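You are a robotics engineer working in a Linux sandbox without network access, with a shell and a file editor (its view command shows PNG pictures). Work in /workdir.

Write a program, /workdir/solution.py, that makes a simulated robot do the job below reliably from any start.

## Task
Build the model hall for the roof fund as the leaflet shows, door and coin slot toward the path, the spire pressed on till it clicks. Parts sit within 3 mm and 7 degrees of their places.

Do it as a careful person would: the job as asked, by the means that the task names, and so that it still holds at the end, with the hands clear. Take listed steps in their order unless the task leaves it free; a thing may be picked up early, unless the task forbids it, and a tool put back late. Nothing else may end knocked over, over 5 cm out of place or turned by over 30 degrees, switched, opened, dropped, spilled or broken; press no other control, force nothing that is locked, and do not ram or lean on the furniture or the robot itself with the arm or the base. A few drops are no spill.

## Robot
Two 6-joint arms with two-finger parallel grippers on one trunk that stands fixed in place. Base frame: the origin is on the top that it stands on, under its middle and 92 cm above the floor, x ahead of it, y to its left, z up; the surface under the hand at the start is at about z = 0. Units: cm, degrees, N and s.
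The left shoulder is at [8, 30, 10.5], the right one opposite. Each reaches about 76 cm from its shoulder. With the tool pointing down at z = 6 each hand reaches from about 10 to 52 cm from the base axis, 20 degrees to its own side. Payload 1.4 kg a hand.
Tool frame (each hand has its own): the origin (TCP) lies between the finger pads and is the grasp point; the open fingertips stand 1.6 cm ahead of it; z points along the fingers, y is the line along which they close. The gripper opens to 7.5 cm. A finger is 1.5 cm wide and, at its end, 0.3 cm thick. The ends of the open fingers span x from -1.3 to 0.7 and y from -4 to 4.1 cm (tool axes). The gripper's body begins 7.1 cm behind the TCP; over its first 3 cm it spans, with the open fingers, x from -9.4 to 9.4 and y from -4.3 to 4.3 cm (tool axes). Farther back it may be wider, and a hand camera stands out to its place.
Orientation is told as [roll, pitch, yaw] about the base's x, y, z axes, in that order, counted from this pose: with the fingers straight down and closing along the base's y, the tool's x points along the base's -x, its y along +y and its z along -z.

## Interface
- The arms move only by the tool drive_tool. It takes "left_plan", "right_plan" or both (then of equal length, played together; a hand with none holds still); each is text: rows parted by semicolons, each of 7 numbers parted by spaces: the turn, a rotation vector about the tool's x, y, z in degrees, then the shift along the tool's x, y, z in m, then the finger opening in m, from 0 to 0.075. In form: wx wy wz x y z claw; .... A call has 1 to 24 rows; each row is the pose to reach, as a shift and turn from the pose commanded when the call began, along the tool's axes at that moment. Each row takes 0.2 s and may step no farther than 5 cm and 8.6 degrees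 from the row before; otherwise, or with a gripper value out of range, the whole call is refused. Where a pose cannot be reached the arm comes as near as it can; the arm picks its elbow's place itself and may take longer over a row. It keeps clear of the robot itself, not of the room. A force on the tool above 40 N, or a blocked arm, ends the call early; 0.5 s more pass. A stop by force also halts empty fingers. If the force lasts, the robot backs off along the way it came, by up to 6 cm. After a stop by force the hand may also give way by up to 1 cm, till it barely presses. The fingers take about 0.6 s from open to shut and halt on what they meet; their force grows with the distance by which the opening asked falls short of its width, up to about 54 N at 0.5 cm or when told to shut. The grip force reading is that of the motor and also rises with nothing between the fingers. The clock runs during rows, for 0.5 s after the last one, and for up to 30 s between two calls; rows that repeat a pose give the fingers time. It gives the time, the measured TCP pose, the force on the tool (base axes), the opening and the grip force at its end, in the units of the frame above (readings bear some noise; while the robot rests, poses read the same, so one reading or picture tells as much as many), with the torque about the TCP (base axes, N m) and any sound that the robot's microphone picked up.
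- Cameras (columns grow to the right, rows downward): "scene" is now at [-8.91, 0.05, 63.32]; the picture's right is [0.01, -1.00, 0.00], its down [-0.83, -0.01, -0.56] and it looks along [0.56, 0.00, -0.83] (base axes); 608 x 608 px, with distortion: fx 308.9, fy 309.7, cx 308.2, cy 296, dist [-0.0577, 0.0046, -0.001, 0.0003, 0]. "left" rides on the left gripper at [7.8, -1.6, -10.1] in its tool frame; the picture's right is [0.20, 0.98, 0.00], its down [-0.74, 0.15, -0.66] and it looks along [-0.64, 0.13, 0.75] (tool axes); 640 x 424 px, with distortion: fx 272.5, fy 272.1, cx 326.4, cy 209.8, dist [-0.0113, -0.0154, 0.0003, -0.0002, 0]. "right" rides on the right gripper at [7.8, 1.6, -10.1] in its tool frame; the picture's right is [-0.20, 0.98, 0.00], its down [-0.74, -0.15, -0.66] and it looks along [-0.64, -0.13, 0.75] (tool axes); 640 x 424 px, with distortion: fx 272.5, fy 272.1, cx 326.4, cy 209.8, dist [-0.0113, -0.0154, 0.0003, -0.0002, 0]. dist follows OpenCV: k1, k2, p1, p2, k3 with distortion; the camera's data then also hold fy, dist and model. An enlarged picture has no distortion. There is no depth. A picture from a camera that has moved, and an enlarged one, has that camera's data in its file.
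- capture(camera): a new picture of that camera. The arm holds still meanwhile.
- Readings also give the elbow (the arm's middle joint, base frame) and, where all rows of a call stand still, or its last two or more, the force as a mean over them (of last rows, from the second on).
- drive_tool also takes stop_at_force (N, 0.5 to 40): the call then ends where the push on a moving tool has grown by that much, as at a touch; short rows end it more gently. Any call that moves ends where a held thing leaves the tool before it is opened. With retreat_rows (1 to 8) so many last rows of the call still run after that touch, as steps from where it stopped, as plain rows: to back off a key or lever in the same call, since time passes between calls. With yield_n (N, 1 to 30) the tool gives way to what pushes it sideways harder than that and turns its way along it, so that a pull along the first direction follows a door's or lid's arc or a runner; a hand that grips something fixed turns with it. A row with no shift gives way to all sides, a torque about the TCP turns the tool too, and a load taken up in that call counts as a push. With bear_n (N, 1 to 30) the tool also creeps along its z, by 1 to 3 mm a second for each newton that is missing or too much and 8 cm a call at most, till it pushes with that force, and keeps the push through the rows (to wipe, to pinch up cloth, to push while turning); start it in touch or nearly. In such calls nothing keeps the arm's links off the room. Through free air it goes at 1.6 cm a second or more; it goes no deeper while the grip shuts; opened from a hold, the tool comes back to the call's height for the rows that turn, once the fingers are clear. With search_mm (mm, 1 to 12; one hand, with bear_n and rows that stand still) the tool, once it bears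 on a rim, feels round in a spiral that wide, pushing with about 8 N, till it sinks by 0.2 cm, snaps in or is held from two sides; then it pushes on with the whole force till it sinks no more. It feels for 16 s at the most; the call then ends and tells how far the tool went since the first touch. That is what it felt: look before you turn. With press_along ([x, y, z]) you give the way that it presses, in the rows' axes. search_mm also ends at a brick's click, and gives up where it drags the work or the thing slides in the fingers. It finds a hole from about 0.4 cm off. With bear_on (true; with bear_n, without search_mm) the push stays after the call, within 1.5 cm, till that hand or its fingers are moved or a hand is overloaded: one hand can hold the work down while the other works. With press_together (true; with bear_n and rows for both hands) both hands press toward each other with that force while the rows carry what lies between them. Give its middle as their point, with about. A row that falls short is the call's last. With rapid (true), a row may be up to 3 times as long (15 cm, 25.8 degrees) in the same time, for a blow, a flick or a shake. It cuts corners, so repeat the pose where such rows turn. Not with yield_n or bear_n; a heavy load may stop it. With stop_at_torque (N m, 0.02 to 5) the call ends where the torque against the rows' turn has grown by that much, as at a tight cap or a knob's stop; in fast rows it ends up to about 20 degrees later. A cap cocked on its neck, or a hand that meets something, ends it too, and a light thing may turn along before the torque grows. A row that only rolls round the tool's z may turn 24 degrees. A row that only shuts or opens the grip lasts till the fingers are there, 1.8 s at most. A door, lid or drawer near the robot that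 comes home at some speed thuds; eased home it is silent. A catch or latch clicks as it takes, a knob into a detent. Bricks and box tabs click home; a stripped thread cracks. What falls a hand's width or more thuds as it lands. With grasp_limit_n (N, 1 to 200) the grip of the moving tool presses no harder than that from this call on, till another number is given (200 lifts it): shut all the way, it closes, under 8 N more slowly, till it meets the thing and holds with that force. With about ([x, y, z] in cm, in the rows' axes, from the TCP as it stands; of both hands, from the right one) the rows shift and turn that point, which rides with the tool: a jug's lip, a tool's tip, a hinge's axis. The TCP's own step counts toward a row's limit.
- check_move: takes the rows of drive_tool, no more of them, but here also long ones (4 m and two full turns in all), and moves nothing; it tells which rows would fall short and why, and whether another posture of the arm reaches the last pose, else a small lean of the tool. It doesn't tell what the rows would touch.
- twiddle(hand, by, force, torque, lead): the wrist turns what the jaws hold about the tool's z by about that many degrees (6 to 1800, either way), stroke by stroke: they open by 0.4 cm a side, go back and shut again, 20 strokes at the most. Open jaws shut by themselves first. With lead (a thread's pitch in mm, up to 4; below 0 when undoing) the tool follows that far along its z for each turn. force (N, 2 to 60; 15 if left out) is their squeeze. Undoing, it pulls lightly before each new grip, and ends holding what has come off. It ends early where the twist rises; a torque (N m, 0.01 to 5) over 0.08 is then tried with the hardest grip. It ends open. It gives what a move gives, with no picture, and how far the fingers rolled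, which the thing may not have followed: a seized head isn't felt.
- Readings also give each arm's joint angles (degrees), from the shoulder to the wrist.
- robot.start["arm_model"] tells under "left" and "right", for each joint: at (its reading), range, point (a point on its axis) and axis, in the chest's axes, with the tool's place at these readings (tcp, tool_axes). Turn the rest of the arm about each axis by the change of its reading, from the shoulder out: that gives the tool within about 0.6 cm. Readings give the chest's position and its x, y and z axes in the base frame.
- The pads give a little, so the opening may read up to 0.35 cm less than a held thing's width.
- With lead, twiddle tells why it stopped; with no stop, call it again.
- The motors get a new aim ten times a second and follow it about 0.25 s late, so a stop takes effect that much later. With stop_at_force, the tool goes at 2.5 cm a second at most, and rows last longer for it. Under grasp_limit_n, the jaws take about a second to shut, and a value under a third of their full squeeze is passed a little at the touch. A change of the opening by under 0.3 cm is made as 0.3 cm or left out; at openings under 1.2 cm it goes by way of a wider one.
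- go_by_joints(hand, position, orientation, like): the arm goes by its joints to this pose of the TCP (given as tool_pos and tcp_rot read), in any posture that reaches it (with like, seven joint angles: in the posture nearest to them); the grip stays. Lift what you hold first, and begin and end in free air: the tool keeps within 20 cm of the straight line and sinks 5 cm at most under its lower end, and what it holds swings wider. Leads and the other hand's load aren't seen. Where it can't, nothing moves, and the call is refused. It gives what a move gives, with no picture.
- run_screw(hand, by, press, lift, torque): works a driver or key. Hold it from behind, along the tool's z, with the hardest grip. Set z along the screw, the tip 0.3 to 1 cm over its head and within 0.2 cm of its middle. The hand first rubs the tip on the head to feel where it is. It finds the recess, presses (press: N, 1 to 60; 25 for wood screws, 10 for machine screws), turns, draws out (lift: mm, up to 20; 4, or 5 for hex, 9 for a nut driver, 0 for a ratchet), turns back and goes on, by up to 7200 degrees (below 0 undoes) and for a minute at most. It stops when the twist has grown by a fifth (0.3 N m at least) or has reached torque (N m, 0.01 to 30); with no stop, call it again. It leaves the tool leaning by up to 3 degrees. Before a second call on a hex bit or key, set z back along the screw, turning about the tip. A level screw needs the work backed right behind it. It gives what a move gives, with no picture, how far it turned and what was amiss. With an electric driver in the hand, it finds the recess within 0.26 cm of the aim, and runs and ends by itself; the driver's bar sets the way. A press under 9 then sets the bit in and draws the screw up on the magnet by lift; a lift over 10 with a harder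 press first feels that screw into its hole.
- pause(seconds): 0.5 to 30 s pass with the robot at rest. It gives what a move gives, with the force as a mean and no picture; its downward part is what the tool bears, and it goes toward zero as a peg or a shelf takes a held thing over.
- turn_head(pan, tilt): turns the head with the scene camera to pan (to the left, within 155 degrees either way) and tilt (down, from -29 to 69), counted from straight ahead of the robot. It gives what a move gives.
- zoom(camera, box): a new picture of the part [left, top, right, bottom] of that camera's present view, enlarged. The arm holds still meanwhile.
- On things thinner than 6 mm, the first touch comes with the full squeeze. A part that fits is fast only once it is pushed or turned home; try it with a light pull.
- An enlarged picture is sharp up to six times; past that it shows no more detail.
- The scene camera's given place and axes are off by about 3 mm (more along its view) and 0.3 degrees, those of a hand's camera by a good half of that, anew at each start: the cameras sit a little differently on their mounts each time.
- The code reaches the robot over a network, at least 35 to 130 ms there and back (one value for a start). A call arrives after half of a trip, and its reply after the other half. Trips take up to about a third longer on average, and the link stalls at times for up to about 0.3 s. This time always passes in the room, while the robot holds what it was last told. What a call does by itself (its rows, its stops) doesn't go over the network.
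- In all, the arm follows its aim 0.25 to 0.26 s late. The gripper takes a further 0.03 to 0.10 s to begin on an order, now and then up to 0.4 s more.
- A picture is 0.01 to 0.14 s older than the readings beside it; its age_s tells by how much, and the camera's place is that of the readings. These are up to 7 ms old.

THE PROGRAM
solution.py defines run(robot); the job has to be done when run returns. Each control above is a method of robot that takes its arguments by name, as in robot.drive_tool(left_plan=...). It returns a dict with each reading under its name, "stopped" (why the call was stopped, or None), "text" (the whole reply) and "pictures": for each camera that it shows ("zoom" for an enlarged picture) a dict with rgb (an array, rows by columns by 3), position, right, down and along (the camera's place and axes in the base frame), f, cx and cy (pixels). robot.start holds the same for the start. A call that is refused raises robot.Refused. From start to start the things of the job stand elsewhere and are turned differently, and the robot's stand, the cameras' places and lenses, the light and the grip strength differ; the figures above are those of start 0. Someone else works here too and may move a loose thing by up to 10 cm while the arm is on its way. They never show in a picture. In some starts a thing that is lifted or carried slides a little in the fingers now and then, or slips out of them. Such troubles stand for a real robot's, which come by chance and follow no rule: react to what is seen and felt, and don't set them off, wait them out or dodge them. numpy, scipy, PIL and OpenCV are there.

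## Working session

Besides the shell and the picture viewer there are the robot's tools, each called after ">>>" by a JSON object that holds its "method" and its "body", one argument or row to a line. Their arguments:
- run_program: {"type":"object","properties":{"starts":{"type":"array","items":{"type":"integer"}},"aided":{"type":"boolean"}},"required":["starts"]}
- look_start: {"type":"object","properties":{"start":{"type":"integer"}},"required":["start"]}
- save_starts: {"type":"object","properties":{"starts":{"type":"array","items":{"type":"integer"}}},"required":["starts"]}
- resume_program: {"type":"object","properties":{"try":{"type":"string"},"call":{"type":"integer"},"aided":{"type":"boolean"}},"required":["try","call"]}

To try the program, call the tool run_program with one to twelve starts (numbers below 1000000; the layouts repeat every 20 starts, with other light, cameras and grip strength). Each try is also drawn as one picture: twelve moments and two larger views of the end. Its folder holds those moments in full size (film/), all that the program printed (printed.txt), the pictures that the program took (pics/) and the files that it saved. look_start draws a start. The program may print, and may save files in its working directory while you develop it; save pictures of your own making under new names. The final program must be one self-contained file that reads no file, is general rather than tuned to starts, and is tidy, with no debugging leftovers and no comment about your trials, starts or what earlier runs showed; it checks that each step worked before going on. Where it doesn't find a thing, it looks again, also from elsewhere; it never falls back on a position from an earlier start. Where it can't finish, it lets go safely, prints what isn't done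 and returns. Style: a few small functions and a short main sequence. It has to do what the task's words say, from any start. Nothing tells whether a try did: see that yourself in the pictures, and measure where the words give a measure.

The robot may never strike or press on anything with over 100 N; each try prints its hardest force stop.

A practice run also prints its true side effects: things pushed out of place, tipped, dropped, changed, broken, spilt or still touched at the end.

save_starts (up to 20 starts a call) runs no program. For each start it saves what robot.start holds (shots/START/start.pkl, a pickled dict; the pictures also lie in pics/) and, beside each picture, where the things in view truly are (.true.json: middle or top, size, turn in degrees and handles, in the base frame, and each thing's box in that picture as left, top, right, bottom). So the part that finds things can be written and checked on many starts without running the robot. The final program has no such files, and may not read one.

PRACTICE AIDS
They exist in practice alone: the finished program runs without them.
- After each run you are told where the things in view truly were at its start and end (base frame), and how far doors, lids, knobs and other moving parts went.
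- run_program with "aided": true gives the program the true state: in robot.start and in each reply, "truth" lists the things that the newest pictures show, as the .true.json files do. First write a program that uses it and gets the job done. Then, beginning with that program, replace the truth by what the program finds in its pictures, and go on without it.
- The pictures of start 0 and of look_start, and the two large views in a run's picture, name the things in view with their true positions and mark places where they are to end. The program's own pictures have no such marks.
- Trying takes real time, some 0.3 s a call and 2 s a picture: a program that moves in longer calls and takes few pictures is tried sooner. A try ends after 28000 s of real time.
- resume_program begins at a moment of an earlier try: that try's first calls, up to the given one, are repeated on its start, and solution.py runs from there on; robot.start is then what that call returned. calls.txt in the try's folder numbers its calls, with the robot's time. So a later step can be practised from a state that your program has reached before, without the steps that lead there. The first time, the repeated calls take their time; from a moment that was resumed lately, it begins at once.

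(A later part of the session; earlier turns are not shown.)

```bash
cd /workdir; cat src/d_vision.py src/e_arm.py
```

```text
# ---------------------------------------------------------------- fitting shapes to pictures

class View:
    """A picture without distortion, and the pose of its camera."""

    def __init__(self, picture):
        self.f, self.centre = picture["f"], np.array([picture["cx"], picture["cy"]]) - 0.5
        self.rgb = np.ascontiguousarray(picture["rgb"], np.uint8)
        self.size = np.array(self.rgb.shape[1::-1])
        if picture.get("dist") is not None:
            matrix = lambda fy: np.array([[self.f, 0, self.centre[0]], [0, fy, self.centre[1]], [0, 0, 1]])
            maps = cv2.initUndistortRectifyMap(matrix(picture["fy"]), np.array(picture["dist"], float), None,
                                               matrix(self.f), tuple(map(int, self.size)), cv2.CV_32FC1)
            self.rgb = cv2.remap(self.rgb, *maps, cv2.INTER_CUBIC, borderMode=cv2.BORDER_REPLICATE)
        self.image = cv2.GaussianBlur(self.rgb.astype(np.float32), (0, 0), 0.8)
        self.image *= 130 / self.image.mean()
        axes = np.array([picture["right"], picture["down"], picture["along"]]).T
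        self.pose = frame(picture["position"], Rotation.from_matrix(axes).as_matrix())

    def project(self, points):
        local = apply(inv(self.pose), points)
        return self.centre + self.f * local[..., :2] / np.maximum(local[..., 2:], 0.5)

    def shows(self, pixels, margin=3):
        return ((pixels >= margin) & (pixels <= self.size - 1 - margin)).all(-1)

    def ray(self, pixel):
        return self.pose[:3, :3] @ np.r_[(np.asarray(pixel) - self.centre) / self.f, 1]


def read_pixels(image, pixels):
    flat = pixels.reshape(len(pixels), -1, 2).astype(np.float32)
    values = cv2.remap(image, flat[..., 0], flat[..., 1], cv2.INTER_LINEAR, borderMode=cv2.BORDER_REPLICATE)
    return values.reshape(pixels.shape[:-1] + image.shape[2:])


def edge_points(view, things, others, spacing=6):
    """Points on the edges of the things that the view should show, and the edges' directions."""
    eye, points, directions = view.pose[:3, 3], [], []
    for thing in things:
        lines = thing.shape.lines(apply(inv(thing.pose), eye))
        ends = view.project(apply(thing.pose, lines))
        share = np.minimum(norm(ends[:, 1] - ends[:, 0], axis=1), 900) / spacing
        counts = np.floor(share + np.arange(len(share)) * 0.618 % 1).astype(int)
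        line = np.repeat(np.arange(len(lines)), counts)
        part = (np.arange(len(line)) - np.repeat(np.cumsum(counts) - counts, counts) + 0.5) / counts[line]
        run = lines[line, 1] - lines[line, 0]
        local = lines[line, 0] + run * part[:, None]
        keep = view.shows(view.project(apply(thing.pose, local))) & (thing.held | (local[:, 2] >= thing.shape.sunk))
        points.append(apply(thing.pose, local[keep]))
        directions.append(unit(run[keep]) @ thing.pose[:3, :3].T)
    points, directions = np.vstack(points), np.vstack(directions)
    seen = ~hidden(points, eye, set(things) | set(others))
    return points[seen], directions[seen]


def image_normals(view, points, directions):
    pixels = view.project(points)
    tangents = unit(view.project(points + 0.02 * directions) - pixels)
    return pixels, tangents[:, ::-1] * (1, -1)


class Edges:
    """For each edge point, the colour steps that the picture has across it."""

    def __init__(self, view, things, others, reach):
        self.view = view
        self.points, directions = edge_points(view, things, others)
        self.pixels, self.normals = image_normals(view, self.points, directions)
        self.steps = self.strength = np.zeros((0, 2 * reach + 1))
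        self.trust = np.ones(len(self.points))
        if not len(self.points):
            return
        across, along = np.arange(-reach - 2, reach + 3), np.array([-2.0, -1, 0, 1, 2])
        grid = (self.pixels[:, None, None] + across[:, None, None] * self.normals[:, None, None]
                + along[:, None] * (self.normals[:, ::-1] * (1, -1))[:, None, None])
        profile = read_pixels(view.image, grid).mean(2)
        slope = norm(profile[:, 2:] - profile[:, :-2], axis=2) / 2
        before, peak, after = slope[:, :-2], slope[:, 1:-1], slope[:, 2:]
        self.steps = across[2:-2] + (after - before) / np.maximum(2 * (2 * peak - before - after), 1e-6)
        nearby = cv2.dilate(peak, np.ones((1, 9), np.uint8))
        is_step = (peak > before) & (peak >= after) & (peak > 0.35 * nearby)
        self.strength = is_step * np.clip((peak - 2) / 10, 0, 1)
        if reach <= 5:
            self.share_out()

    def share_out(self):
        """Leaves each step to the nearest of the edges that run side by side, and drops those that blur into one."""
        one, other = cKDTree(self.pixels).query_pairs(11, output_type="ndarray").T
        one, other = np.r_[one, other], np.r_[other, one]
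        apart = self.pixels[other] - self.pixels[one]
        across = (apart * self.normals[one]).sum(1)
        beside = ((np.abs((self.normals[one] * self.normals[other]).sum(1)) > 0.95) & (np.abs(across) > 0.6)
                  & ((apart ** 2).sum(1) - across ** 2 < 16))
        for side in (-1, 1):
            room, rivals = np.full(len(self.pixels), 99.0), beside & (across * side > 0)
            np.minimum.at(room, one[rivals], np.abs(across[rivals]))
            self.strength *= self.steps * side < room[:, None] / 2
            self.trust = self.trust * np.clip((room - 2) / 2, 0.05, 1)

    def errors(self, move, scale):
        """Each point's distance from its likeliest step after the move, and how much that counts."""
        moved = ((self.view.project(apply(move, self.points)) - self.pixels) * self.normals).sum(1)
        gaps = np.where(self.strength > 0, self.steps - moved[:, None], 0)
        weights = self.strength / (1 + (gaps / scale) ** 2) ** 2
        rows, best = np.arange(len(gaps)), weights.argmax(1)
        return gaps[rows, best], weights[rows, best]

    def jacobian(self, move, centre):
        points = apply(move, self.points)
        local = apply(inv(self.view.pose), points)
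        slant = -(self.normals * local[:, :2]).sum(1) / local[:, 2]
        shift = self.view.f / local[:, 2:] * np.c_[self.normals, slant] @ self.view.pose[:3, :3].T
        return np.c_[shift, np.cross(points - centre, shift)]


def fit(views, things, others, about, spread, reaches=(8, 4, 2), moved=np.eye(4)):
    """The rigid motion of the things that lays their edges on those of the pictures.

    spread is the doubt (cm, radians) along the axes of the pose about; moved is a first guess.
    Returns the motion and the share of the edge points that were found."""
    axes = np.kron(np.eye(2), about[:3, :3])
    stiffness = axes @ np.diag(np.asarray(spread, float) ** -2) @ axes.T
    rest = [other for other in others if other not in things]
    found = 0.0
    for reach in reaches:
        copies = [copy_of(thing, moved @ thing.pose) for thing in things]
        edges, move = [Edges(view, copies, rest, reach + 1) for view in views], np.eye(4)
        for scale in np.geomspace(reach, max(reach / 3, 0.9), 5):
            pose = move @ moved @ about
            matrix, pull = stiffness.copy(), stiffness @ offset(pose, about)
            for one in edges:
                gaps, weights = one.errors(move, scale)
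                rows = one.jacobian(move, pose[:3, 3])
                weighted = rows.T * weights * one.trust / (1.5 * scale) ** 2
                matrix += weighted @ rows
                pull += weighted @ gaps
            move = twist(np.linalg.solve(matrix, pull), pose[:3, 3]) @ move
        moved = move @ moved
        found = (sum(one.trust[one.errors(move, 2.0)[1] > 0.25].sum() for one in edges)
                 / (sum(one.trust.sum() for one in edges) + 5))
    return moved, found


def copy_of(thing, pose):
    copy = Thing(thing.kind, thing.shape, pose)
    copy.held = thing.held
    return copy


def edge_maps(view, blur):
    """For eight directions, how much the picture has an edge with that normal near each pixel."""
    dx, dy = (cv2.Sobel(view.image, cv2.CV_32F, *order, scale=1 / 8) for order in ((1, 0), (0, 1)))
    xx, yy, xy = (dx * dx).sum(2), (dy * dy).sum(2), (dx * dy).sum(2)
    strength = np.clip((np.sqrt(xx + yy) - 2.5) / 10, 0, 1) / (xx + yy + 1e-3)
    maps = [strength * ((xx - yy) * np.cos(a) + 2 * xy * np.sin(a)) for a in np.arange(8) * np.pi / 4]
    return np.array([cv2.GaussianBlur(np.maximum(m, -0.2).astype(np.float32), (0, 0), blur) for m in maps])


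def direction_bins(normals):
    return np.round(np.arctan2(normals[:, 1], normals[:, 0]) * 8 / np.pi).astype(int) % 8


def best_shift(view, maps, points, directions, reach, stride=2):
    """The shift in pixels that lays the edge points best on the edge maps, and its score."""
    pixels, normals = image_normals(view, points, directions)
    shifts = np.arange(-reach, reach + 1, stride)
    columns, rows = (np.clip(np.round(pixels[:, k, None]).astype(int) + shifts, 0, view.size[k] - 1) for k in (0, 1))
    score = maps[direction_bins(normals)[:, None, None], rows[:, :, None], columns[:, None, :]].mean(0)
    row, column = np.unravel_index(score.argmax(), score.shape)
    return np.array([shifts[column], shifts[row]]), score[row, column]


def register(view, things, others, doubt):
    """Corrects the camera's pose, which may be off by doubt degrees, by things whose places are known.

    Returns the share of their edges that were found, or None if too little of them is in view."""
    points, directions = edge_points(view, things, others, spacing=8)
    if len(points) < 20:
        return None
    maps, about, guesses = edge_maps(view, 1.5), view.pose, []
    middle = np.median(points, axis=0)
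    axis = unit(middle - about[:3, 3])
    rolls = np.arange(-int(doubt / 2), int(doubt / 2) + 1) * 2 * DEG
    for roll, depth in itertools.product(rolls, (-0.8, 0, 0.8) if doubt > 2 else [0]):
        move = twist(np.r_[axis * depth, axis * roll], middle)
        shift, score = best_shift(view, maps, apply(move, points), directions @ move[:3, :3].T,
                                  int(view.f * doubt * DEG) + 8)
        aside = np.cross(axis, unit(view.ray(view.project(middle) + shift)))
        guesses.append((score, twist(np.r_[0, 0, 0, aside], about[:3, 3]) @ move))
    guesses.sort(key=lambda guess: -guess[0])
    spread = [doubt / 4] * 3 + [doubt * DEG] * 3
    best, found = np.eye(4), -1.0
    for _, guess in guesses[:3]:
        riders = [copy_of(o, o.pose) if o.held else copy_of(o, guess @ o.pose) for o in others if o not in things]
        move, share = fit([view], things, riders, about, spread, (7, 4, 2), guess)
        if share > found:
            best, found = move, share
    view.pose = inv(best) @ view.pose
    return found


def slide_guesses(view, part, others, tool):
    """The likeliest ways in which a part may have slid and turned between the fingers, as motions."""
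    points, directions = edge_points(view, [part], others, spacing=4)
    maps, guesses = edge_maps(view, 1.2), []
    shifts = np.array(list(itertools.product(np.arange(-1.5, 1.6, 0.12), [0], np.arange(-0.8, 2.5, 0.12)))) @ tool[:3, :3].T
    for angle in np.arange(-30, 31, 2.5) * DEG if len(points) else []:
        turn = twist(np.r_[0, 0, 0, tool[:3, 1] * angle], apply(tool, (0, 0, 1)))
        normals = image_normals(view, apply(turn, points), directions @ turn[:3, :3].T)[1]
        pixels = np.clip(np.round(view.project(apply(turn, points) + shifts[:, None])).astype(int), 0, view.size - 1)
        scores = maps[direction_bins(normals), pixels[..., 1], pixels[..., 0]].mean(1)
        guesses.append((scores.max(), frame(shifts[scores.argmax()]) @ turn))
    return [motion for _, motion in sorted(guesses, key=lambda guess: -guess[0])[:4]]


def agreement(views, things, others):
    """How well the pictures show the things' edges where they should be, from 0 to 1."""
    edges = [Edges(view, things, others, 3) for view in views]
    return sum(one.errors(np.eye(4), 2.0)[1] @ one.trust for one in edges) / (sum(one.trust.sum() for one in edges) + 5)


# ---------------------------------------------------------------- the arms

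DOWN = np.diag([-1.0, 1.0, -1.0])
JOINTS = [0, 1, 3, 4, 5, 6]
PLAY = np.array([0.5, 1.3, 1.1, 1.1, 0.7, 0.7]) * DEG  # how far friction lets each joint trail its command
SAG = np.array([0, 0.15, 0.2, 0, 0, 0]) * DEG
SHOULDER = np.eye(6)[1]  # the joint that alone lowers the hand almost straight down
WRIST = np.array([0, 0, 0, 1, 1, 1.0])
PARKED = np.radians([-25, -15, 85, 60, 90, 0])


def tool_turn(yaw, lean):
    """The tool's axes, turned by yaw and with the fingers leaning away from the camera."""
    return rot((0, 0, yaw * DEG)) @ rot((0, -lean * DEG, 0)) @ DOWN


class Arm:
    """One arm: its joints as commanded, as read, and as they truly are (read + error)."""

    def __init__(self, robot, side):
        self.robot, self.side = robot, side
        model, chest = robot.start["arm_model"][side], np.array(robot.start["chest position"])
        self.home, self.limits = np.radians(model["at"])[JOINTS], np.radians(model["range"])[JOINTS]
        self.pivots, self.axes = np.array(model["point"])[JOINTS] + chest, unit(np.array(model["axis"])[JOINTS])
        self.home_pose = frame(model["tcp"] + chest, Rotation.from_matrix(np.transpose(model["tool_axes"])).as_matrix())
        self.error, self.errors, self.opening = np.zeros(6), [], 7.5
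        self.part, self.hold, self.first_hold, self.other = None, None, None, None
        self.sag = SAG.copy()
        self.note(robot.start)
        self.command = self.joints.copy()
        self.mount = inv(self.forward(self.joints)[0]) @ View(robot.start["pictures"][side]).pose

    def forward(self, joints):
        """The tool's pose and its Jacobian."""
        turn, shift, axes, pivots = np.eye(3), np.zeros(3), np.zeros((6, 3)), np.zeros((6, 3))
        for k, vector in enumerate(self.axes * (joints - self.home)[:, None]):
            axes[k], pivots[k] = turn @ self.axes[k], turn @ self.pivots[k] + shift
            turn = turn @ rot(vector)
            shift = pivots[k] - turn @ self.pivots[k]
        pose = frame(shift, turn) @ self.home_pose
        return pose, np.hstack([np.cross(axes, pose[:3, 3] - pivots), axes]).T

    def solve(self, goal, joints):
        """The joint angles for a tool pose, or None."""
        for _ in range(16):
            pose, jacobian = self.forward(joints)
            miss = offset(pose, goal)
            if np.abs(miss).max() < 1e-4:
                return joints
            step = np.linalg.lstsq(jacobian, miss, rcond=1e-6)[0]
            joints = joints + step * min(1, 0.5 / np.abs(step).max())
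        return None

    def note(self, reply):
        """Takes in the readings; the finer pose reading sharpens those of the joints."""
        value = lambda name: reply[f"{self.side}_{name}"]
        joints = np.radians(value("joint angles"))[JOINTS]
        read = frame(value("tool_pos"), Rotation.from_euler("xyz", value("tcp_rot"), degrees=True).as_matrix() @ DOWN)
        pose, jacobian = self.forward(joints)
        weights = np.repeat([1 / 0.008, 1 / (0.04 * DEG), 1 / (0.04 * DEG)], [3, 3, 6])
        rows, miss = np.r_[jacobian, np.eye(6)], np.r_[offset(pose, read), np.zeros(6)]
        self.joints = joints + np.linalg.lstsq(rows * weights[:, None], miss * weights, rcond=None)[0]
        self.width, self.force, self.reply = value("width"), np.array(value("contact_force")), reply

    @property
    def pose(self):
        return self.forward(self.joints + self.error)[0]

    @property
    def load(self):
        """The pose of the held part."""
        return self.pose @ self.hold

    def learn(self, camera_pose):
        """Takes the joints' error from where the hand camera truly is."""
        joints = self.solve(camera_pose @ inv(self.mount), self.joints + self.error)
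        if joints is not None:
            self.error = joints - self.joints
            self.errors.append((self.joints, self.error))

    def recall(self, joints):
        """Assumes the error that was last seen in a posture like this one."""
        if self.errors:
            self.error = min(self.errors[::-1], key=lambda seen: round(norm(seen[0] - joints) / 0.2))[1]

    def margin(self, joints):
        return min((joints - self.limits[:, 0]).min(), (self.limits[:, 1] - joints).min()) / DEG

    def posture(self, goal):
        """The joint angles, elbow up, that bring the tool to the goal, or None."""
        x, y, _ = goal[:3, 3] - self.pivots[0]
        seed = np.radians([0, 20, 70, 60, 90, 0])
        seed[0] = np.arctan2(y, x) * self.axes[0, 2]
        pose, jacobian = self.forward(seed)
        turn = Rotation.from_matrix(goal[:3, :3] @ pose[:3, :3].T).as_rotvec()
        seed[5] = turn @ jacobian[3:, 5]
        joints = self.solve(goal, seed)
        return None if joints is None else (joints + np.pi) % (2 * np.pi) - np.pi

    def reach(self, goal):
        """The readings at which the tool truly is at the goal, near its present pose."""
        joints = self.solve(goal, self.joints + self.error)
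        if joints is None or self.margin(joints - self.error) < -1:
            raise Trouble("a pose is out of reach")
        return joints - self.error

    def trim(self, goal):
        """The readings that bring the held part nearest to the goal by the shoulder and the wrist alone."""
        joints, free = self.joints.copy(), np.flatnonzero(SHOULDER + WRIST)
        weights = 1 / np.array([0.01, 0.01, 0.01, DEG, DEG, 0.2 * DEG])
        for _ in range(3):
            pose, rows = self.forward(joints + self.error)
            held = pose @ self.hold
            rows[:3] += np.cross(rows[3:].T, held[:3, 3] - pose[:3, 3]).T
            joints[free] += np.linalg.lstsq(rows[:, free] * weights[:, None], offset(held, goal) * weights, rcond=None)[0]
        return joints

    def drive(self, path, opening=None, **options):
        """Commands a list of joint angles, with rows put in where a step is long. False if it was stopped."""
        self.opening = self.opening if opening is None else opening
        rows, last = [], self.command
        for joints in np.clip(path, self.limits[:, 0], self.limits[:, 1]):
            steps = np.array([self.forward(one)[1] @ (joints - last) for one in np.linspace(last, joints, 5)])
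            count = int(max(norm(steps[:, :3], axis=1).max() / 3.6, norm(steps[:, 3:], axis=1).max() / (7.6 * DEG),
                            np.abs(joints - last).max() / (7 * DEG))) + 1
            rows += list(np.linspace(last, joints, count + 1)[1:])
            last = joints
        for first in range(0, len(rows), 24):
            back, plan = inv(self.forward(self.command)[0]), []
            for joints in rows[first:first + 24]:
                step = offset(np.eye(4), back @ self.forward(joints)[0])
                plan.append(" ".join(f"{v:.6f}" for v in np.r_[step[3:] / DEG, step[:3] / 100, self.opening / 100]))
                self.command = joints
            self.note(self.robot.drive_tool(**{f"{self.side}_plan": ";".join(plan)}, **options))
            LOG.append(("drive", self.side, np.array(rows[first:first + 24]), self.joints, self.width, self.force, self.reply["stopped"], self.reply["text"])) #dev
            if self.reply["stopped"]:
                self.other.note(self.reply)
                self.command, self.other.command = self.joints.copy(), self.other.joints.copy()
                return False
        return True

    def anchor(self, joints):
        """Commands joint angles outright, so that the commanded pose is known exactly."""
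        pose = self.forward(joints)[0]
        angles = Rotation.from_matrix(pose[:3, :3] @ DOWN).as_euler("xyz", degrees=True)
        self.note(self.robot.go_by_joints(hand=self.side, position=pose[:3, 3].tolist(), orientation=angles.tolist(),
                                          like=np.insert(joints / DEG, 2, 0).tolist()))
        self.command = joints

    def glide(self, goal, pace=0.4, **options):
        """Goes straight to a tool pose, pace cm a row, leading each joint by its play."""
        start, step = self.pose, offset(self.pose, goal)
        count = int(max(norm(step[:3]) / pace, norm(step[3:]) / (1.5 * DEG))) + 2
        path = np.array([self.reach(twist(step * share, start[:3, 3]) @ start) for share in np.linspace(0, 1, count)])
        lead = 0.85 * PLAY * np.clip(np.gradient(path, axis=0) * count / (0.15 * DEG), -1, 1)
        return self.drive(list(path + lead - SAG) + [path[-1] + lead[-1] - SAG, path[-1] - SAG], **options)

    def settle(self, joints, which=1.0):
        """Brings the chosen joints to these angles by a dying shake that gets them past their friction."""
        middle = np.where(which, joints - self.sag, self.joints - SAG)
        shake = which * PLAY * (1, 1, -1, 1, 1, 1)
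        swings = np.array([1.7, -1.4, 1.25, -1.12, 1.02, -0.93, 0.85, -0.77])
        done = self.drive([middle - swing * shake for swing in np.repeat(np.r_[swings, 0], 2)])
        self.sag += 0.4 * which * np.clip(self.joints - joints, -0.3 * DEG, 0.3 * DEG)
        return done

    def dip(self, angle, extra=0.0):
        """Turns the shoulder alone to this reading, and then leans on it by extra; the other joints stay stuck."""
        way, rest = np.sign(angle - self.joints[1]), self.joints - SAG
        count = int(abs(angle + extra - self.joints[1]) / (0.25 * DEG)) + 2
        turns = np.linspace(0, angle + extra - self.joints[1], count) + way * 0.9 * PLAY[1]
        return self.drive([rest] + [rest + SHOULDER * turn for turn in np.r_[turns, turns[-1]]])

    def grip(self, opening):
        return self.drive([self.command] * 4, opening)
```

```bash
cd /workdir; cat src/f_find.py src/g_site.py
```

```text
# ---------------------------------------------------------------- finding parts in the head camera

# hue (degrees), its tolerance, and the ranges of saturation and of brightness against the table's white
COLOURS = {"lawn": (110, 25, (0.25, 1), (0.3, 2)), "leaf": (125, 35, (0.2, 1), (0.08, 0.6)),
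           "teal": (172, 20, (0.25, 1), (0.15, 2)), "red": (2, 12, (0.42, 1), (0.2, 2)),
           "orange": (17, 8, (0.58, 1), (0.3, 2)), "yellow": (48, 9, (0.6, 1), (0.45, 2)),
           "slate": (222, 40, (0.06, 0.5), (0.18, 0.7)), "white": (0, 180, (0, 0.22), (0.6, 3)),
           "grey": (0, 180, (0, 0.22), (0.3, 0.95)), "blue": (218, 15, (0.55, 1), (0.15, 2)),
           "wood": (33, 10, (0.3, 0.68), (0.5, 2))}


def table_white(view):
    pixels = view.rgb.reshape(-1, 3).astype(float)
    low, high = pixels.min(1), pixels.max(1)
    return np.median(pixels[(low > 0.7 * high) & (high > np.percentile(high, 60)) & (high < 250)], axis=0)


def colour_mask(view, white, name):
    balanced = cv2.GaussianBlur(view.rgb / white, (0, 0), 0.8).astype(np.float32)
    hue, saturation, value = np.moveaxis(cv2.cvtColor(balanced, cv2.COLOR_RGB2HSV), 2, 0)
    middle, tolerance, (low, high), (dark, bright) = COLOURS[name]
    return ((np.abs((hue - middle + 180) % 360 - 180) <= tolerance) & (saturation >= low) & (saturation <= high)
            & (value >= dark) & (value <= bright)).astype(np.float32)


def outline_mask(view, point_sets):
    mask = np.zeros(view.size[::-1], np.uint8)
    for points in point_sets:
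        cv2.fillConvexPoly(mask, cv2.convexHull(np.round(view.project(points)).astype(np.int32)), 1)
    return mask


def silhouette(view, thing):
    return outline_mask(view, [apply(thing.pose, corners) for corners in thing.shape.corners
                               if corners[:, 2].max() > thing.shape.sunk])


def on_plane(view, pixel, z):
    ray = view.ray(pixel)
    return view.pose[:3, 3] + ray * (z - view.pose[2, 3]) / ray[2]


def colour_spots(mask, size, count):
    """The pixels about which most of a patch of that size has the colour, and least of its surroundings."""
    blur = lambda width: cv2.blur(cv2.blur(mask, (int(width) | 1,) * 2), (int(width) | 1,) * 2)
    density, spots = blur(0.6 * size) - 0.7 * blur(2.4 * size), []
    while len(spots) < count and density.max() > 0.1:
        row, column = np.unravel_index(density.argmax(), density.shape)
        spots.append(np.array([column, row], float))
        cv2.circle(density, (int(column), int(row)), int(size * 0.6), 0, -1)
    return spots


def candidates(view, maps, colour, kind, ground, others, count):
    """Standing poses of that kind of part that the view supports, as (score, thing), the best first."""
    shape, period = KINDS[kind].shape, KINDS[kind].period
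    extent = np.ptp(np.vstack(shape.corners), axis=0)
    scale = view.f / norm(on_plane(view, view.size / 2, ground) - view.pose[:3, 3])
    size, results = scale * np.sqrt(extent[1] * max(extent[0], 0.7 * extent[2])), []
    for spot in colour_spots(colour, size, count):
        x, y, _ = on_plane(view, spot, ground + 0.6 * extent[2])
        middle, guesses = np.array([x, y, ground + extent[2] / 2]), []
        for yaw in np.arange(0, period, 600 / max(extent[1] * scale, 40)):
            thing = Thing(kind, shape, upright(x, y, ground, yaw))
            points, directions = edge_points(view, [thing], [], spacing=max(3, size / 12))
            if len(points) > 12:
                shift, score = best_shift(view, maps, points, directions, int(size * 0.35) + 4)
                thing.pose[:2, 3] = on_plane(view, view.project(middle) + shift, middle[2])[:2]
                guesses.append((score, thing))
        for _, thing in sorted(guesses, key=lambda guess: -guess[0])[:4]:
            thing.pose = fit([view], [thing], others, thing.pose, KINDS[kind].standing, (4, 2))[0] @ thing.pose
            filled = colour[silhouette(view, thing) > 0].sum() / (silhouette(view, thing).sum() + 1)
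            results.append((agreement([view], [thing], others) * min(1, filled / 0.5), thing))
    return sorted(results, key=lambda result: -result[0])


def board_outline(view, white, plate):
    """The corners of the wooden board that the plate lies on."""
    lawn = cv2.dilate(silhouette(view, plate), np.ones((7, 7), np.uint8))
    wood = cv2.morphologyEx(colour_mask(view, white, "wood").astype(np.uint8), cv2.MORPH_OPEN, np.ones((3, 3), np.uint8))
    labels = cv2.connectedComponents(wood | lawn)[1]
    pixels = np.argwhere(labels == np.median(labels[lawn > 0]))[:, ::-1]
    rim = [on_plane(view, pixel, plate.pose[2, 3])[:2] for pixel in cv2.convexHull(pixels.astype(np.int32))[:, 0]]
    return cv2.boxPoints(cv2.minAreaRect(np.float32(rim))).astype(float)


def stitch(tiles):
    """One picture from enlarged ones that share their camera."""
    f = min(tile["f"] for tile in tiles)
    spans = np.array([(np.array([[0, 0], tile["rgb"].shape[1::-1]]) - (tile["cx"], tile["cy"])) * f / tile["f"] for tile in tiles])
    centre, size = -spans.min((0, 1)), np.ptp(spans, axis=(0, 1)).astype(int)
    rgb = np.zeros((size[1], size[0], 3), np.uint8)
    for tile, span in zip(tiles, spans):
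        scale = f / tile["f"]
        matrix = np.c_[scale * np.eye(2), span[0] + centre + (scale - 1) / 2]
        cv2.warpAffine(np.ascontiguousarray(tile["rgb"]), matrix, tuple(map(int, size)), rgb, cv2.INTER_LINEAR, cv2.BORDER_TRANSPARENT)
    return dict(tiles[0], rgb=rgb, f=f, cx=centre[0], cy=centre[1])


def door_shows(view, blue, wall):
    """How much of the wall's door is blue in the view."""
    door = apply(wall.pose, [(-0.4, y, z) for y in (-0.7, 0.7) for z in (2, 3, 4)])
    return read_pixels(blue, view.project(door)).mean() * (1 - hidden(door - 0.3 * wall.pose[:3, 0], view.pose[:3, 3], [wall]).mean())


def find_parts(view, white, board, ground, kinds, known):
    """Finds one standing part for each of the kinds, among things that are known already."""
    maps, found = edge_maps(view, 1.5), []
    free = outline_mask(view, [level(board, ground) + level(0.9 * board + 0.1 * board.mean(0), ground + 4)])
    for thing in known:
        free &= 1 - silhouette(view, thing)
    for kind in kinds:
        colour = colour_mask(view, white, KINDS[kind].colour) * free
        results = candidates(view, maps, colour, kind, ground, known + found, 6)
        if kind == "door wall":
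            blue = colour_mask(view, white, "blue")
            results.sort(key=lambda result: -result[0] * (1 + door_shows(view, blue, result[1])))
        LOG.append(("find", kind, [(s, t.pose) for s, t in results[:5]])) #dev
        if results and results[0][0] > 0.45:
            found.append(results[0][1])
            free &= 1 - cv2.dilate(silhouette(view, found[-1]), np.ones((5, 5), np.uint8))
    return found


# ---------------------------------------------------------------- the work place

IN_FINGERS = np.array([0.3, 0.1, 0.3, 0.8 * DEG, 4 * DEG, 0.4 * DEG])


def raised(pose, height):
    return frame((0, 0, height)) @ pose


def hand_points(arm, opening):
    """Points on the fingers, the gripper's body, the wrist and the camera, in the tool's frame."""
    points = []
    for z in np.linspace(1.7, -6.8, 18):
        far, near, thick = (np.interp(z, FINGER[:, 0], column) for column in FINGER.T[1:])
        points += [(x, side * (opening / 2 + y), z) for x in np.linspace(far, near, 6) for side in (-1, 1) for y in (0, thick)]
    points += itertools.product(np.linspace(-9.3, 1.8, 8), np.linspace(-5.5, 5.5, 9), (-6.8, -10))
    points += [point for z in (-13, -16, -20) for point in level(circle(-3.5, 0, 4.5, 12), z)]
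    points += [arm.mount[:3, 3] + corner for corner in itertools.product((-1.4, 0, 1.4), repeat=3)]
    return np.vstack([points, np.linspace(arm.mount[:3, 3], (3, 0, -13), 6)])


class Site:
    """The arms, the board, and every part as it was last seen."""

    def __init__(self, robot):
        self.robot, self.arms = robot, [Arm(robot, side) for side in ("left", "right")]
        self.arms[0].other, self.arms[1].other = self.arms[::-1]
        self.plate, self.loose, self.built = None, [], []
        self.board, self.ground = None, 0.0

    @property
    def standing(self):
        return [thing for thing in self.built + self.loose if not thing.held]

    def gaps(self, points, things):
        """How far the points are from each thing, from the board, from what is round it and from the leaflet."""
        gaps = []
        for thing in things:
            local = apply(inv(thing.pose), points)
            gaps.append(min((local @ planes[:, :3].T + planes[:, 3]).max(1).min() for planes in thing.shape.solids))
        outward = unit(self.board + np.roll(self.board, 1, axis=0) - 2 * self.board.mean(0))
        beyond = points[:, :2] @ outward.T - (self.board * outward).sum(1)
        height, (near, *sides, far) = points[:, 2] - self.ground, outward[:, 0].argsort()
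        return np.array(gaps + [height.min(), np.maximum(2 - beyond[:, sides].max(1), height - 9).min(),
                                np.maximum(-beyond[:, far], height - 30).min()])

    def swing(self, arm, joints, opening=None):
        """Takes the hand up by the shoulder, over everything, and down to these readings."""
        points, start_error = hand_points(arm, max(arm.width, opening or 0)), arm.error
        if arm.part:
            points = np.vstack([points, apply(arm.hold, np.vstack(arm.part.shape.corners))])
        arm.recall(joints)
        for lift in np.arange(0, 50, 4) * DEG:
            over = np.linspace(arm.joints + start_error, joints + arm.error, 24) - SHOULDER * lift
            if all(self.gaps(apply(arm.forward(one)[0], points), self.standing).min() > 2.5 for one in over):
                break
        up, across = arm.joints - SHOULDER * (lift + PLAY[1]), joints - SHOULDER * (lift + PLAY[1])
        if not (arm.drive([up, up]) and arm.drive([across, across, joints - SAG, joints - SAG], opening)):
            raise Trouble("the arm was stopped on its way: " + arm.reply["stopped"])

    def park(self, arm):
        if norm(arm.joints - PARKED) > 10 * DEG:
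            self.swing(arm, PARKED)
            arm.anchor(PARKED)

    def look(self, arm, doubt=1.0, about=None):
        """Pictures of the hand camera, which also tell where the hand truly is: a wide one, and one enlarged about some points."""
        views = [View(self.robot.capture(camera=arm.side)["pictures"][arm.side])]
        wide = views[0]
        wide.pose = arm.pose @ arm.mount
        found = register(wide, self.standing, self.in_view(arm), doubt) or 0
        if found > 0.5:
            arm.learn(wide.pose)
        wide.pose = arm.pose @ arm.mount
        if about is not None:
            pixels = np.clip(wide.project(about), 0, wide.size)
            half = wide.size / 2 * np.clip(((np.ptp(pixels, axis=0) + 24) / wide.size).max(), 0.25, 0.8)
            middle = np.clip((pixels.min(0) + pixels.max(0)) / 2, half, wide.size - half)
            box = [int(value) for value in np.r_[middle - half, middle + half]]
            views.append(View(self.robot.zoom(camera=arm.side, box=box)["pictures"]["zoom"]))
            views[1].pose = wide.pose
            marks = self.built if arm.part else self.standing
            motion, found = fit(views, marks, self.in_view(arm), wide.pose, [0.1] * 3 + [0.4 * DEG] * 3, (4, 2))
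            if found > 0.5:
                arm.learn(inv(motion) @ wide.pose)
        for view in views:
            view.pose = arm.pose @ arm.mount
            LOG.append(("look", arm.side, view, [copy_of(t, t.pose) for t in self.in_view(arm)], found, arm.joints, arm.error)) #dev
        return views

    def in_view(self, arm):
        """All that the hand camera may show, with the hand and what it holds at their present places."""
        hand = Thing("hand", finger_shape(arm.width, 0.15), arm.pose)
        hand.held = True
        if arm.part:
            arm.part.pose = arm.load
        return self.built + self.loose + [hand]

    def refit(self, arm, views, thing, spread, reaches=(8, 4, 2)):
        """Moves a standing thing to where the views show it; gives the share of its edges that were found."""
        motion, found = fit(views, [thing], self.in_view(arm), thing.pose, spread, reaches)
        LOG.append(("refit", thing.kind, motion @ thing.pose, found, offset(thing.pose, motion @ thing.pose))) #dev
        if found > 0.45:
            thing.pose = motion @ thing.pose
        return found

    def check_hold(self, arm, views):
        """Sees how the part lies in the fingers, which keep it square but may let it slide."""
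        others, tool = [thing for thing in self.in_view(arm) if thing is not arm.part], arm.pose
        first = copy_of(arm.part, tool @ arm.first_hold)
        refine = lambda guess: fit(views, [first], others, tool, IN_FINGERS, (4, 3, 2), guess)
        motion, found = refine(arm.load @ inv(first.pose))
        if found < 0.8:
            results = [refine(guess) for guess in slide_guesses(views[0], first, others, tool)]
            motion, found = max(results + [(motion, found + 0.03)], key=lambda result: result[1])
        LOG.append(("refit", "held " + first.kind, motion @ first.pose, found, offset(np.eye(4), inv(tool) @ motion @ tool))) #dev
        if found < 0.45:
            raise Trouble(f"the {first.kind} is not seen in the fingers")
        arm.hold = inv(tool) @ motion @ first.pose

    def survey(self):
        """An enlarged head camera view of the whole board, and the table's white."""
        wide = View(self.robot.capture(camera="scene")["pictures"]["scene"])
        white = table_white(wide)
        if self.plate is None:
            results = candidates(wide, edge_maps(wide, 1.3), colour_mask(wide, white, "lawn"), "plate", 2.0, [], 3)
            if not results or results[0][0] < 0.5:
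                raise Trouble("the base plate was not found")
            self.board = board_outline(wide, white, results[0][1])
        pixels = wide.project(level(self.board, self.ground) + level(self.board, self.ground + 6))
        low, high = np.clip(pixels.min(0), 0, None), np.minimum(pixels.max(0), wide.size)
        side = int(max(high[1] - low[1], (high[0] - low[0]) / 3) + 8)
        corners = np.clip([(x, (low[1] + high[1] - side) / 2) for x in np.linspace(low[0], high[0] - side, 3)], 0, wide.size - side)
        view = View(stitch([self.robot.zoom(camera="scene", box=[x, y, x + side, y + side])["pictures"]["zoom"]
                            for x, y in corners.astype(int).tolist()]))
        if self.plate is None:
            self.plate = plate = results[0][1]
            plate.pose = fit([view], [plate], [], plate.pose, [1, 1, 1, 1e-4, 1e-4, 5 * DEG], (10, 5, 2))[0] @ plate.pose
            self.built, self.ground = [plate], plate.pose[2, 3]
        register(view, [self.plate], self.built, 0.5)
        return view, white


# ---------------------------------------------------------------- choosing the hand and the grasp

def grasp_frame(turn, lean, pad):
    axes = tool_turn(turn, lean)
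    return frame(pad - 0.7 * axes[:, 2], axes)


def clear_height(part, grasp):
    """How far the hand has to rise to get its fingertips off the part."""
    return np.vstack(part.shape.corners)[:, 2].max() - apply(grasp, (0, 0, 1.7))[2] + 0.6


def stance_cost(site, arm, part, place, grasp, rise, opening):
    """How awkward it is to hold the part at this place and rise from it; infinite where it can't be done."""
    pose, others = place @ grasp, [thing for thing in site.standing if thing is not part]
    postures = [arm.posture(raised(pose, height)) for height in (0, rise)]
    margin = min(-1 if joints is None else arm.margin(joints) for joints in postures)
    if margin < 4:
        return np.inf
    points = apply(pose, hand_points(arm, opening))
    gaps = site.gaps(np.vstack([points + (0, 0, height) for height in np.linspace(0, rise, 4)]), others)
    if gaps.min() < 0.05:
        return np.inf
    unseen = hidden(apply(raised(place, 1), np.vstack(part.shape.corners)), (raised(pose, 1) @ arm.mount)[:3, 3], others).mean()
    return np.exp(-gaps / 0.6).sum() + 2 / margin + 2 * unseen + norm(pose[:2, 3] - arm.pivots[0, :2]) / 60


def best_plan(site, parts, seats, entry):
    """The best way to take one of the parts to one of the seats: (cost, part, arm, grasp, width, seat's number), or None."""
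    picks, best, least = [], None, np.inf
    for part, arm, lean in itertools.product(parts, site.arms, range(-24, 49, 4)):
        for turn, width, pad in KINDS[part.kind].grips:
            picks.append((((lean - 12) / 25) ** 2, part, arm, grasp_frame(turn, lean, pad), width))
    for cost, part, arm, grasp, width in sorted(picks, key=lambda pick: pick[0]):
        rise = clear_height(part, grasp)
        if cost + 1.2 > least:
            break
        cost += stance_cost(site, arm, part, part.pose, grasp, max(rise, part.shape.sunk + 1), width + 1.6)
        for number, seat in enumerate(seats):
            if cost + 0.6 < least:
                total = cost + stance_cost(site, arm, part, seat, grasp, max(rise, entry + 1), width + 1)
                if total < least:
                    best, least = (total, part, arm, grasp, width, number), total
    LOG.append(("plan", least, best and (best[1].kind, best[2].side) + best[3:])) #dev
    return best
```

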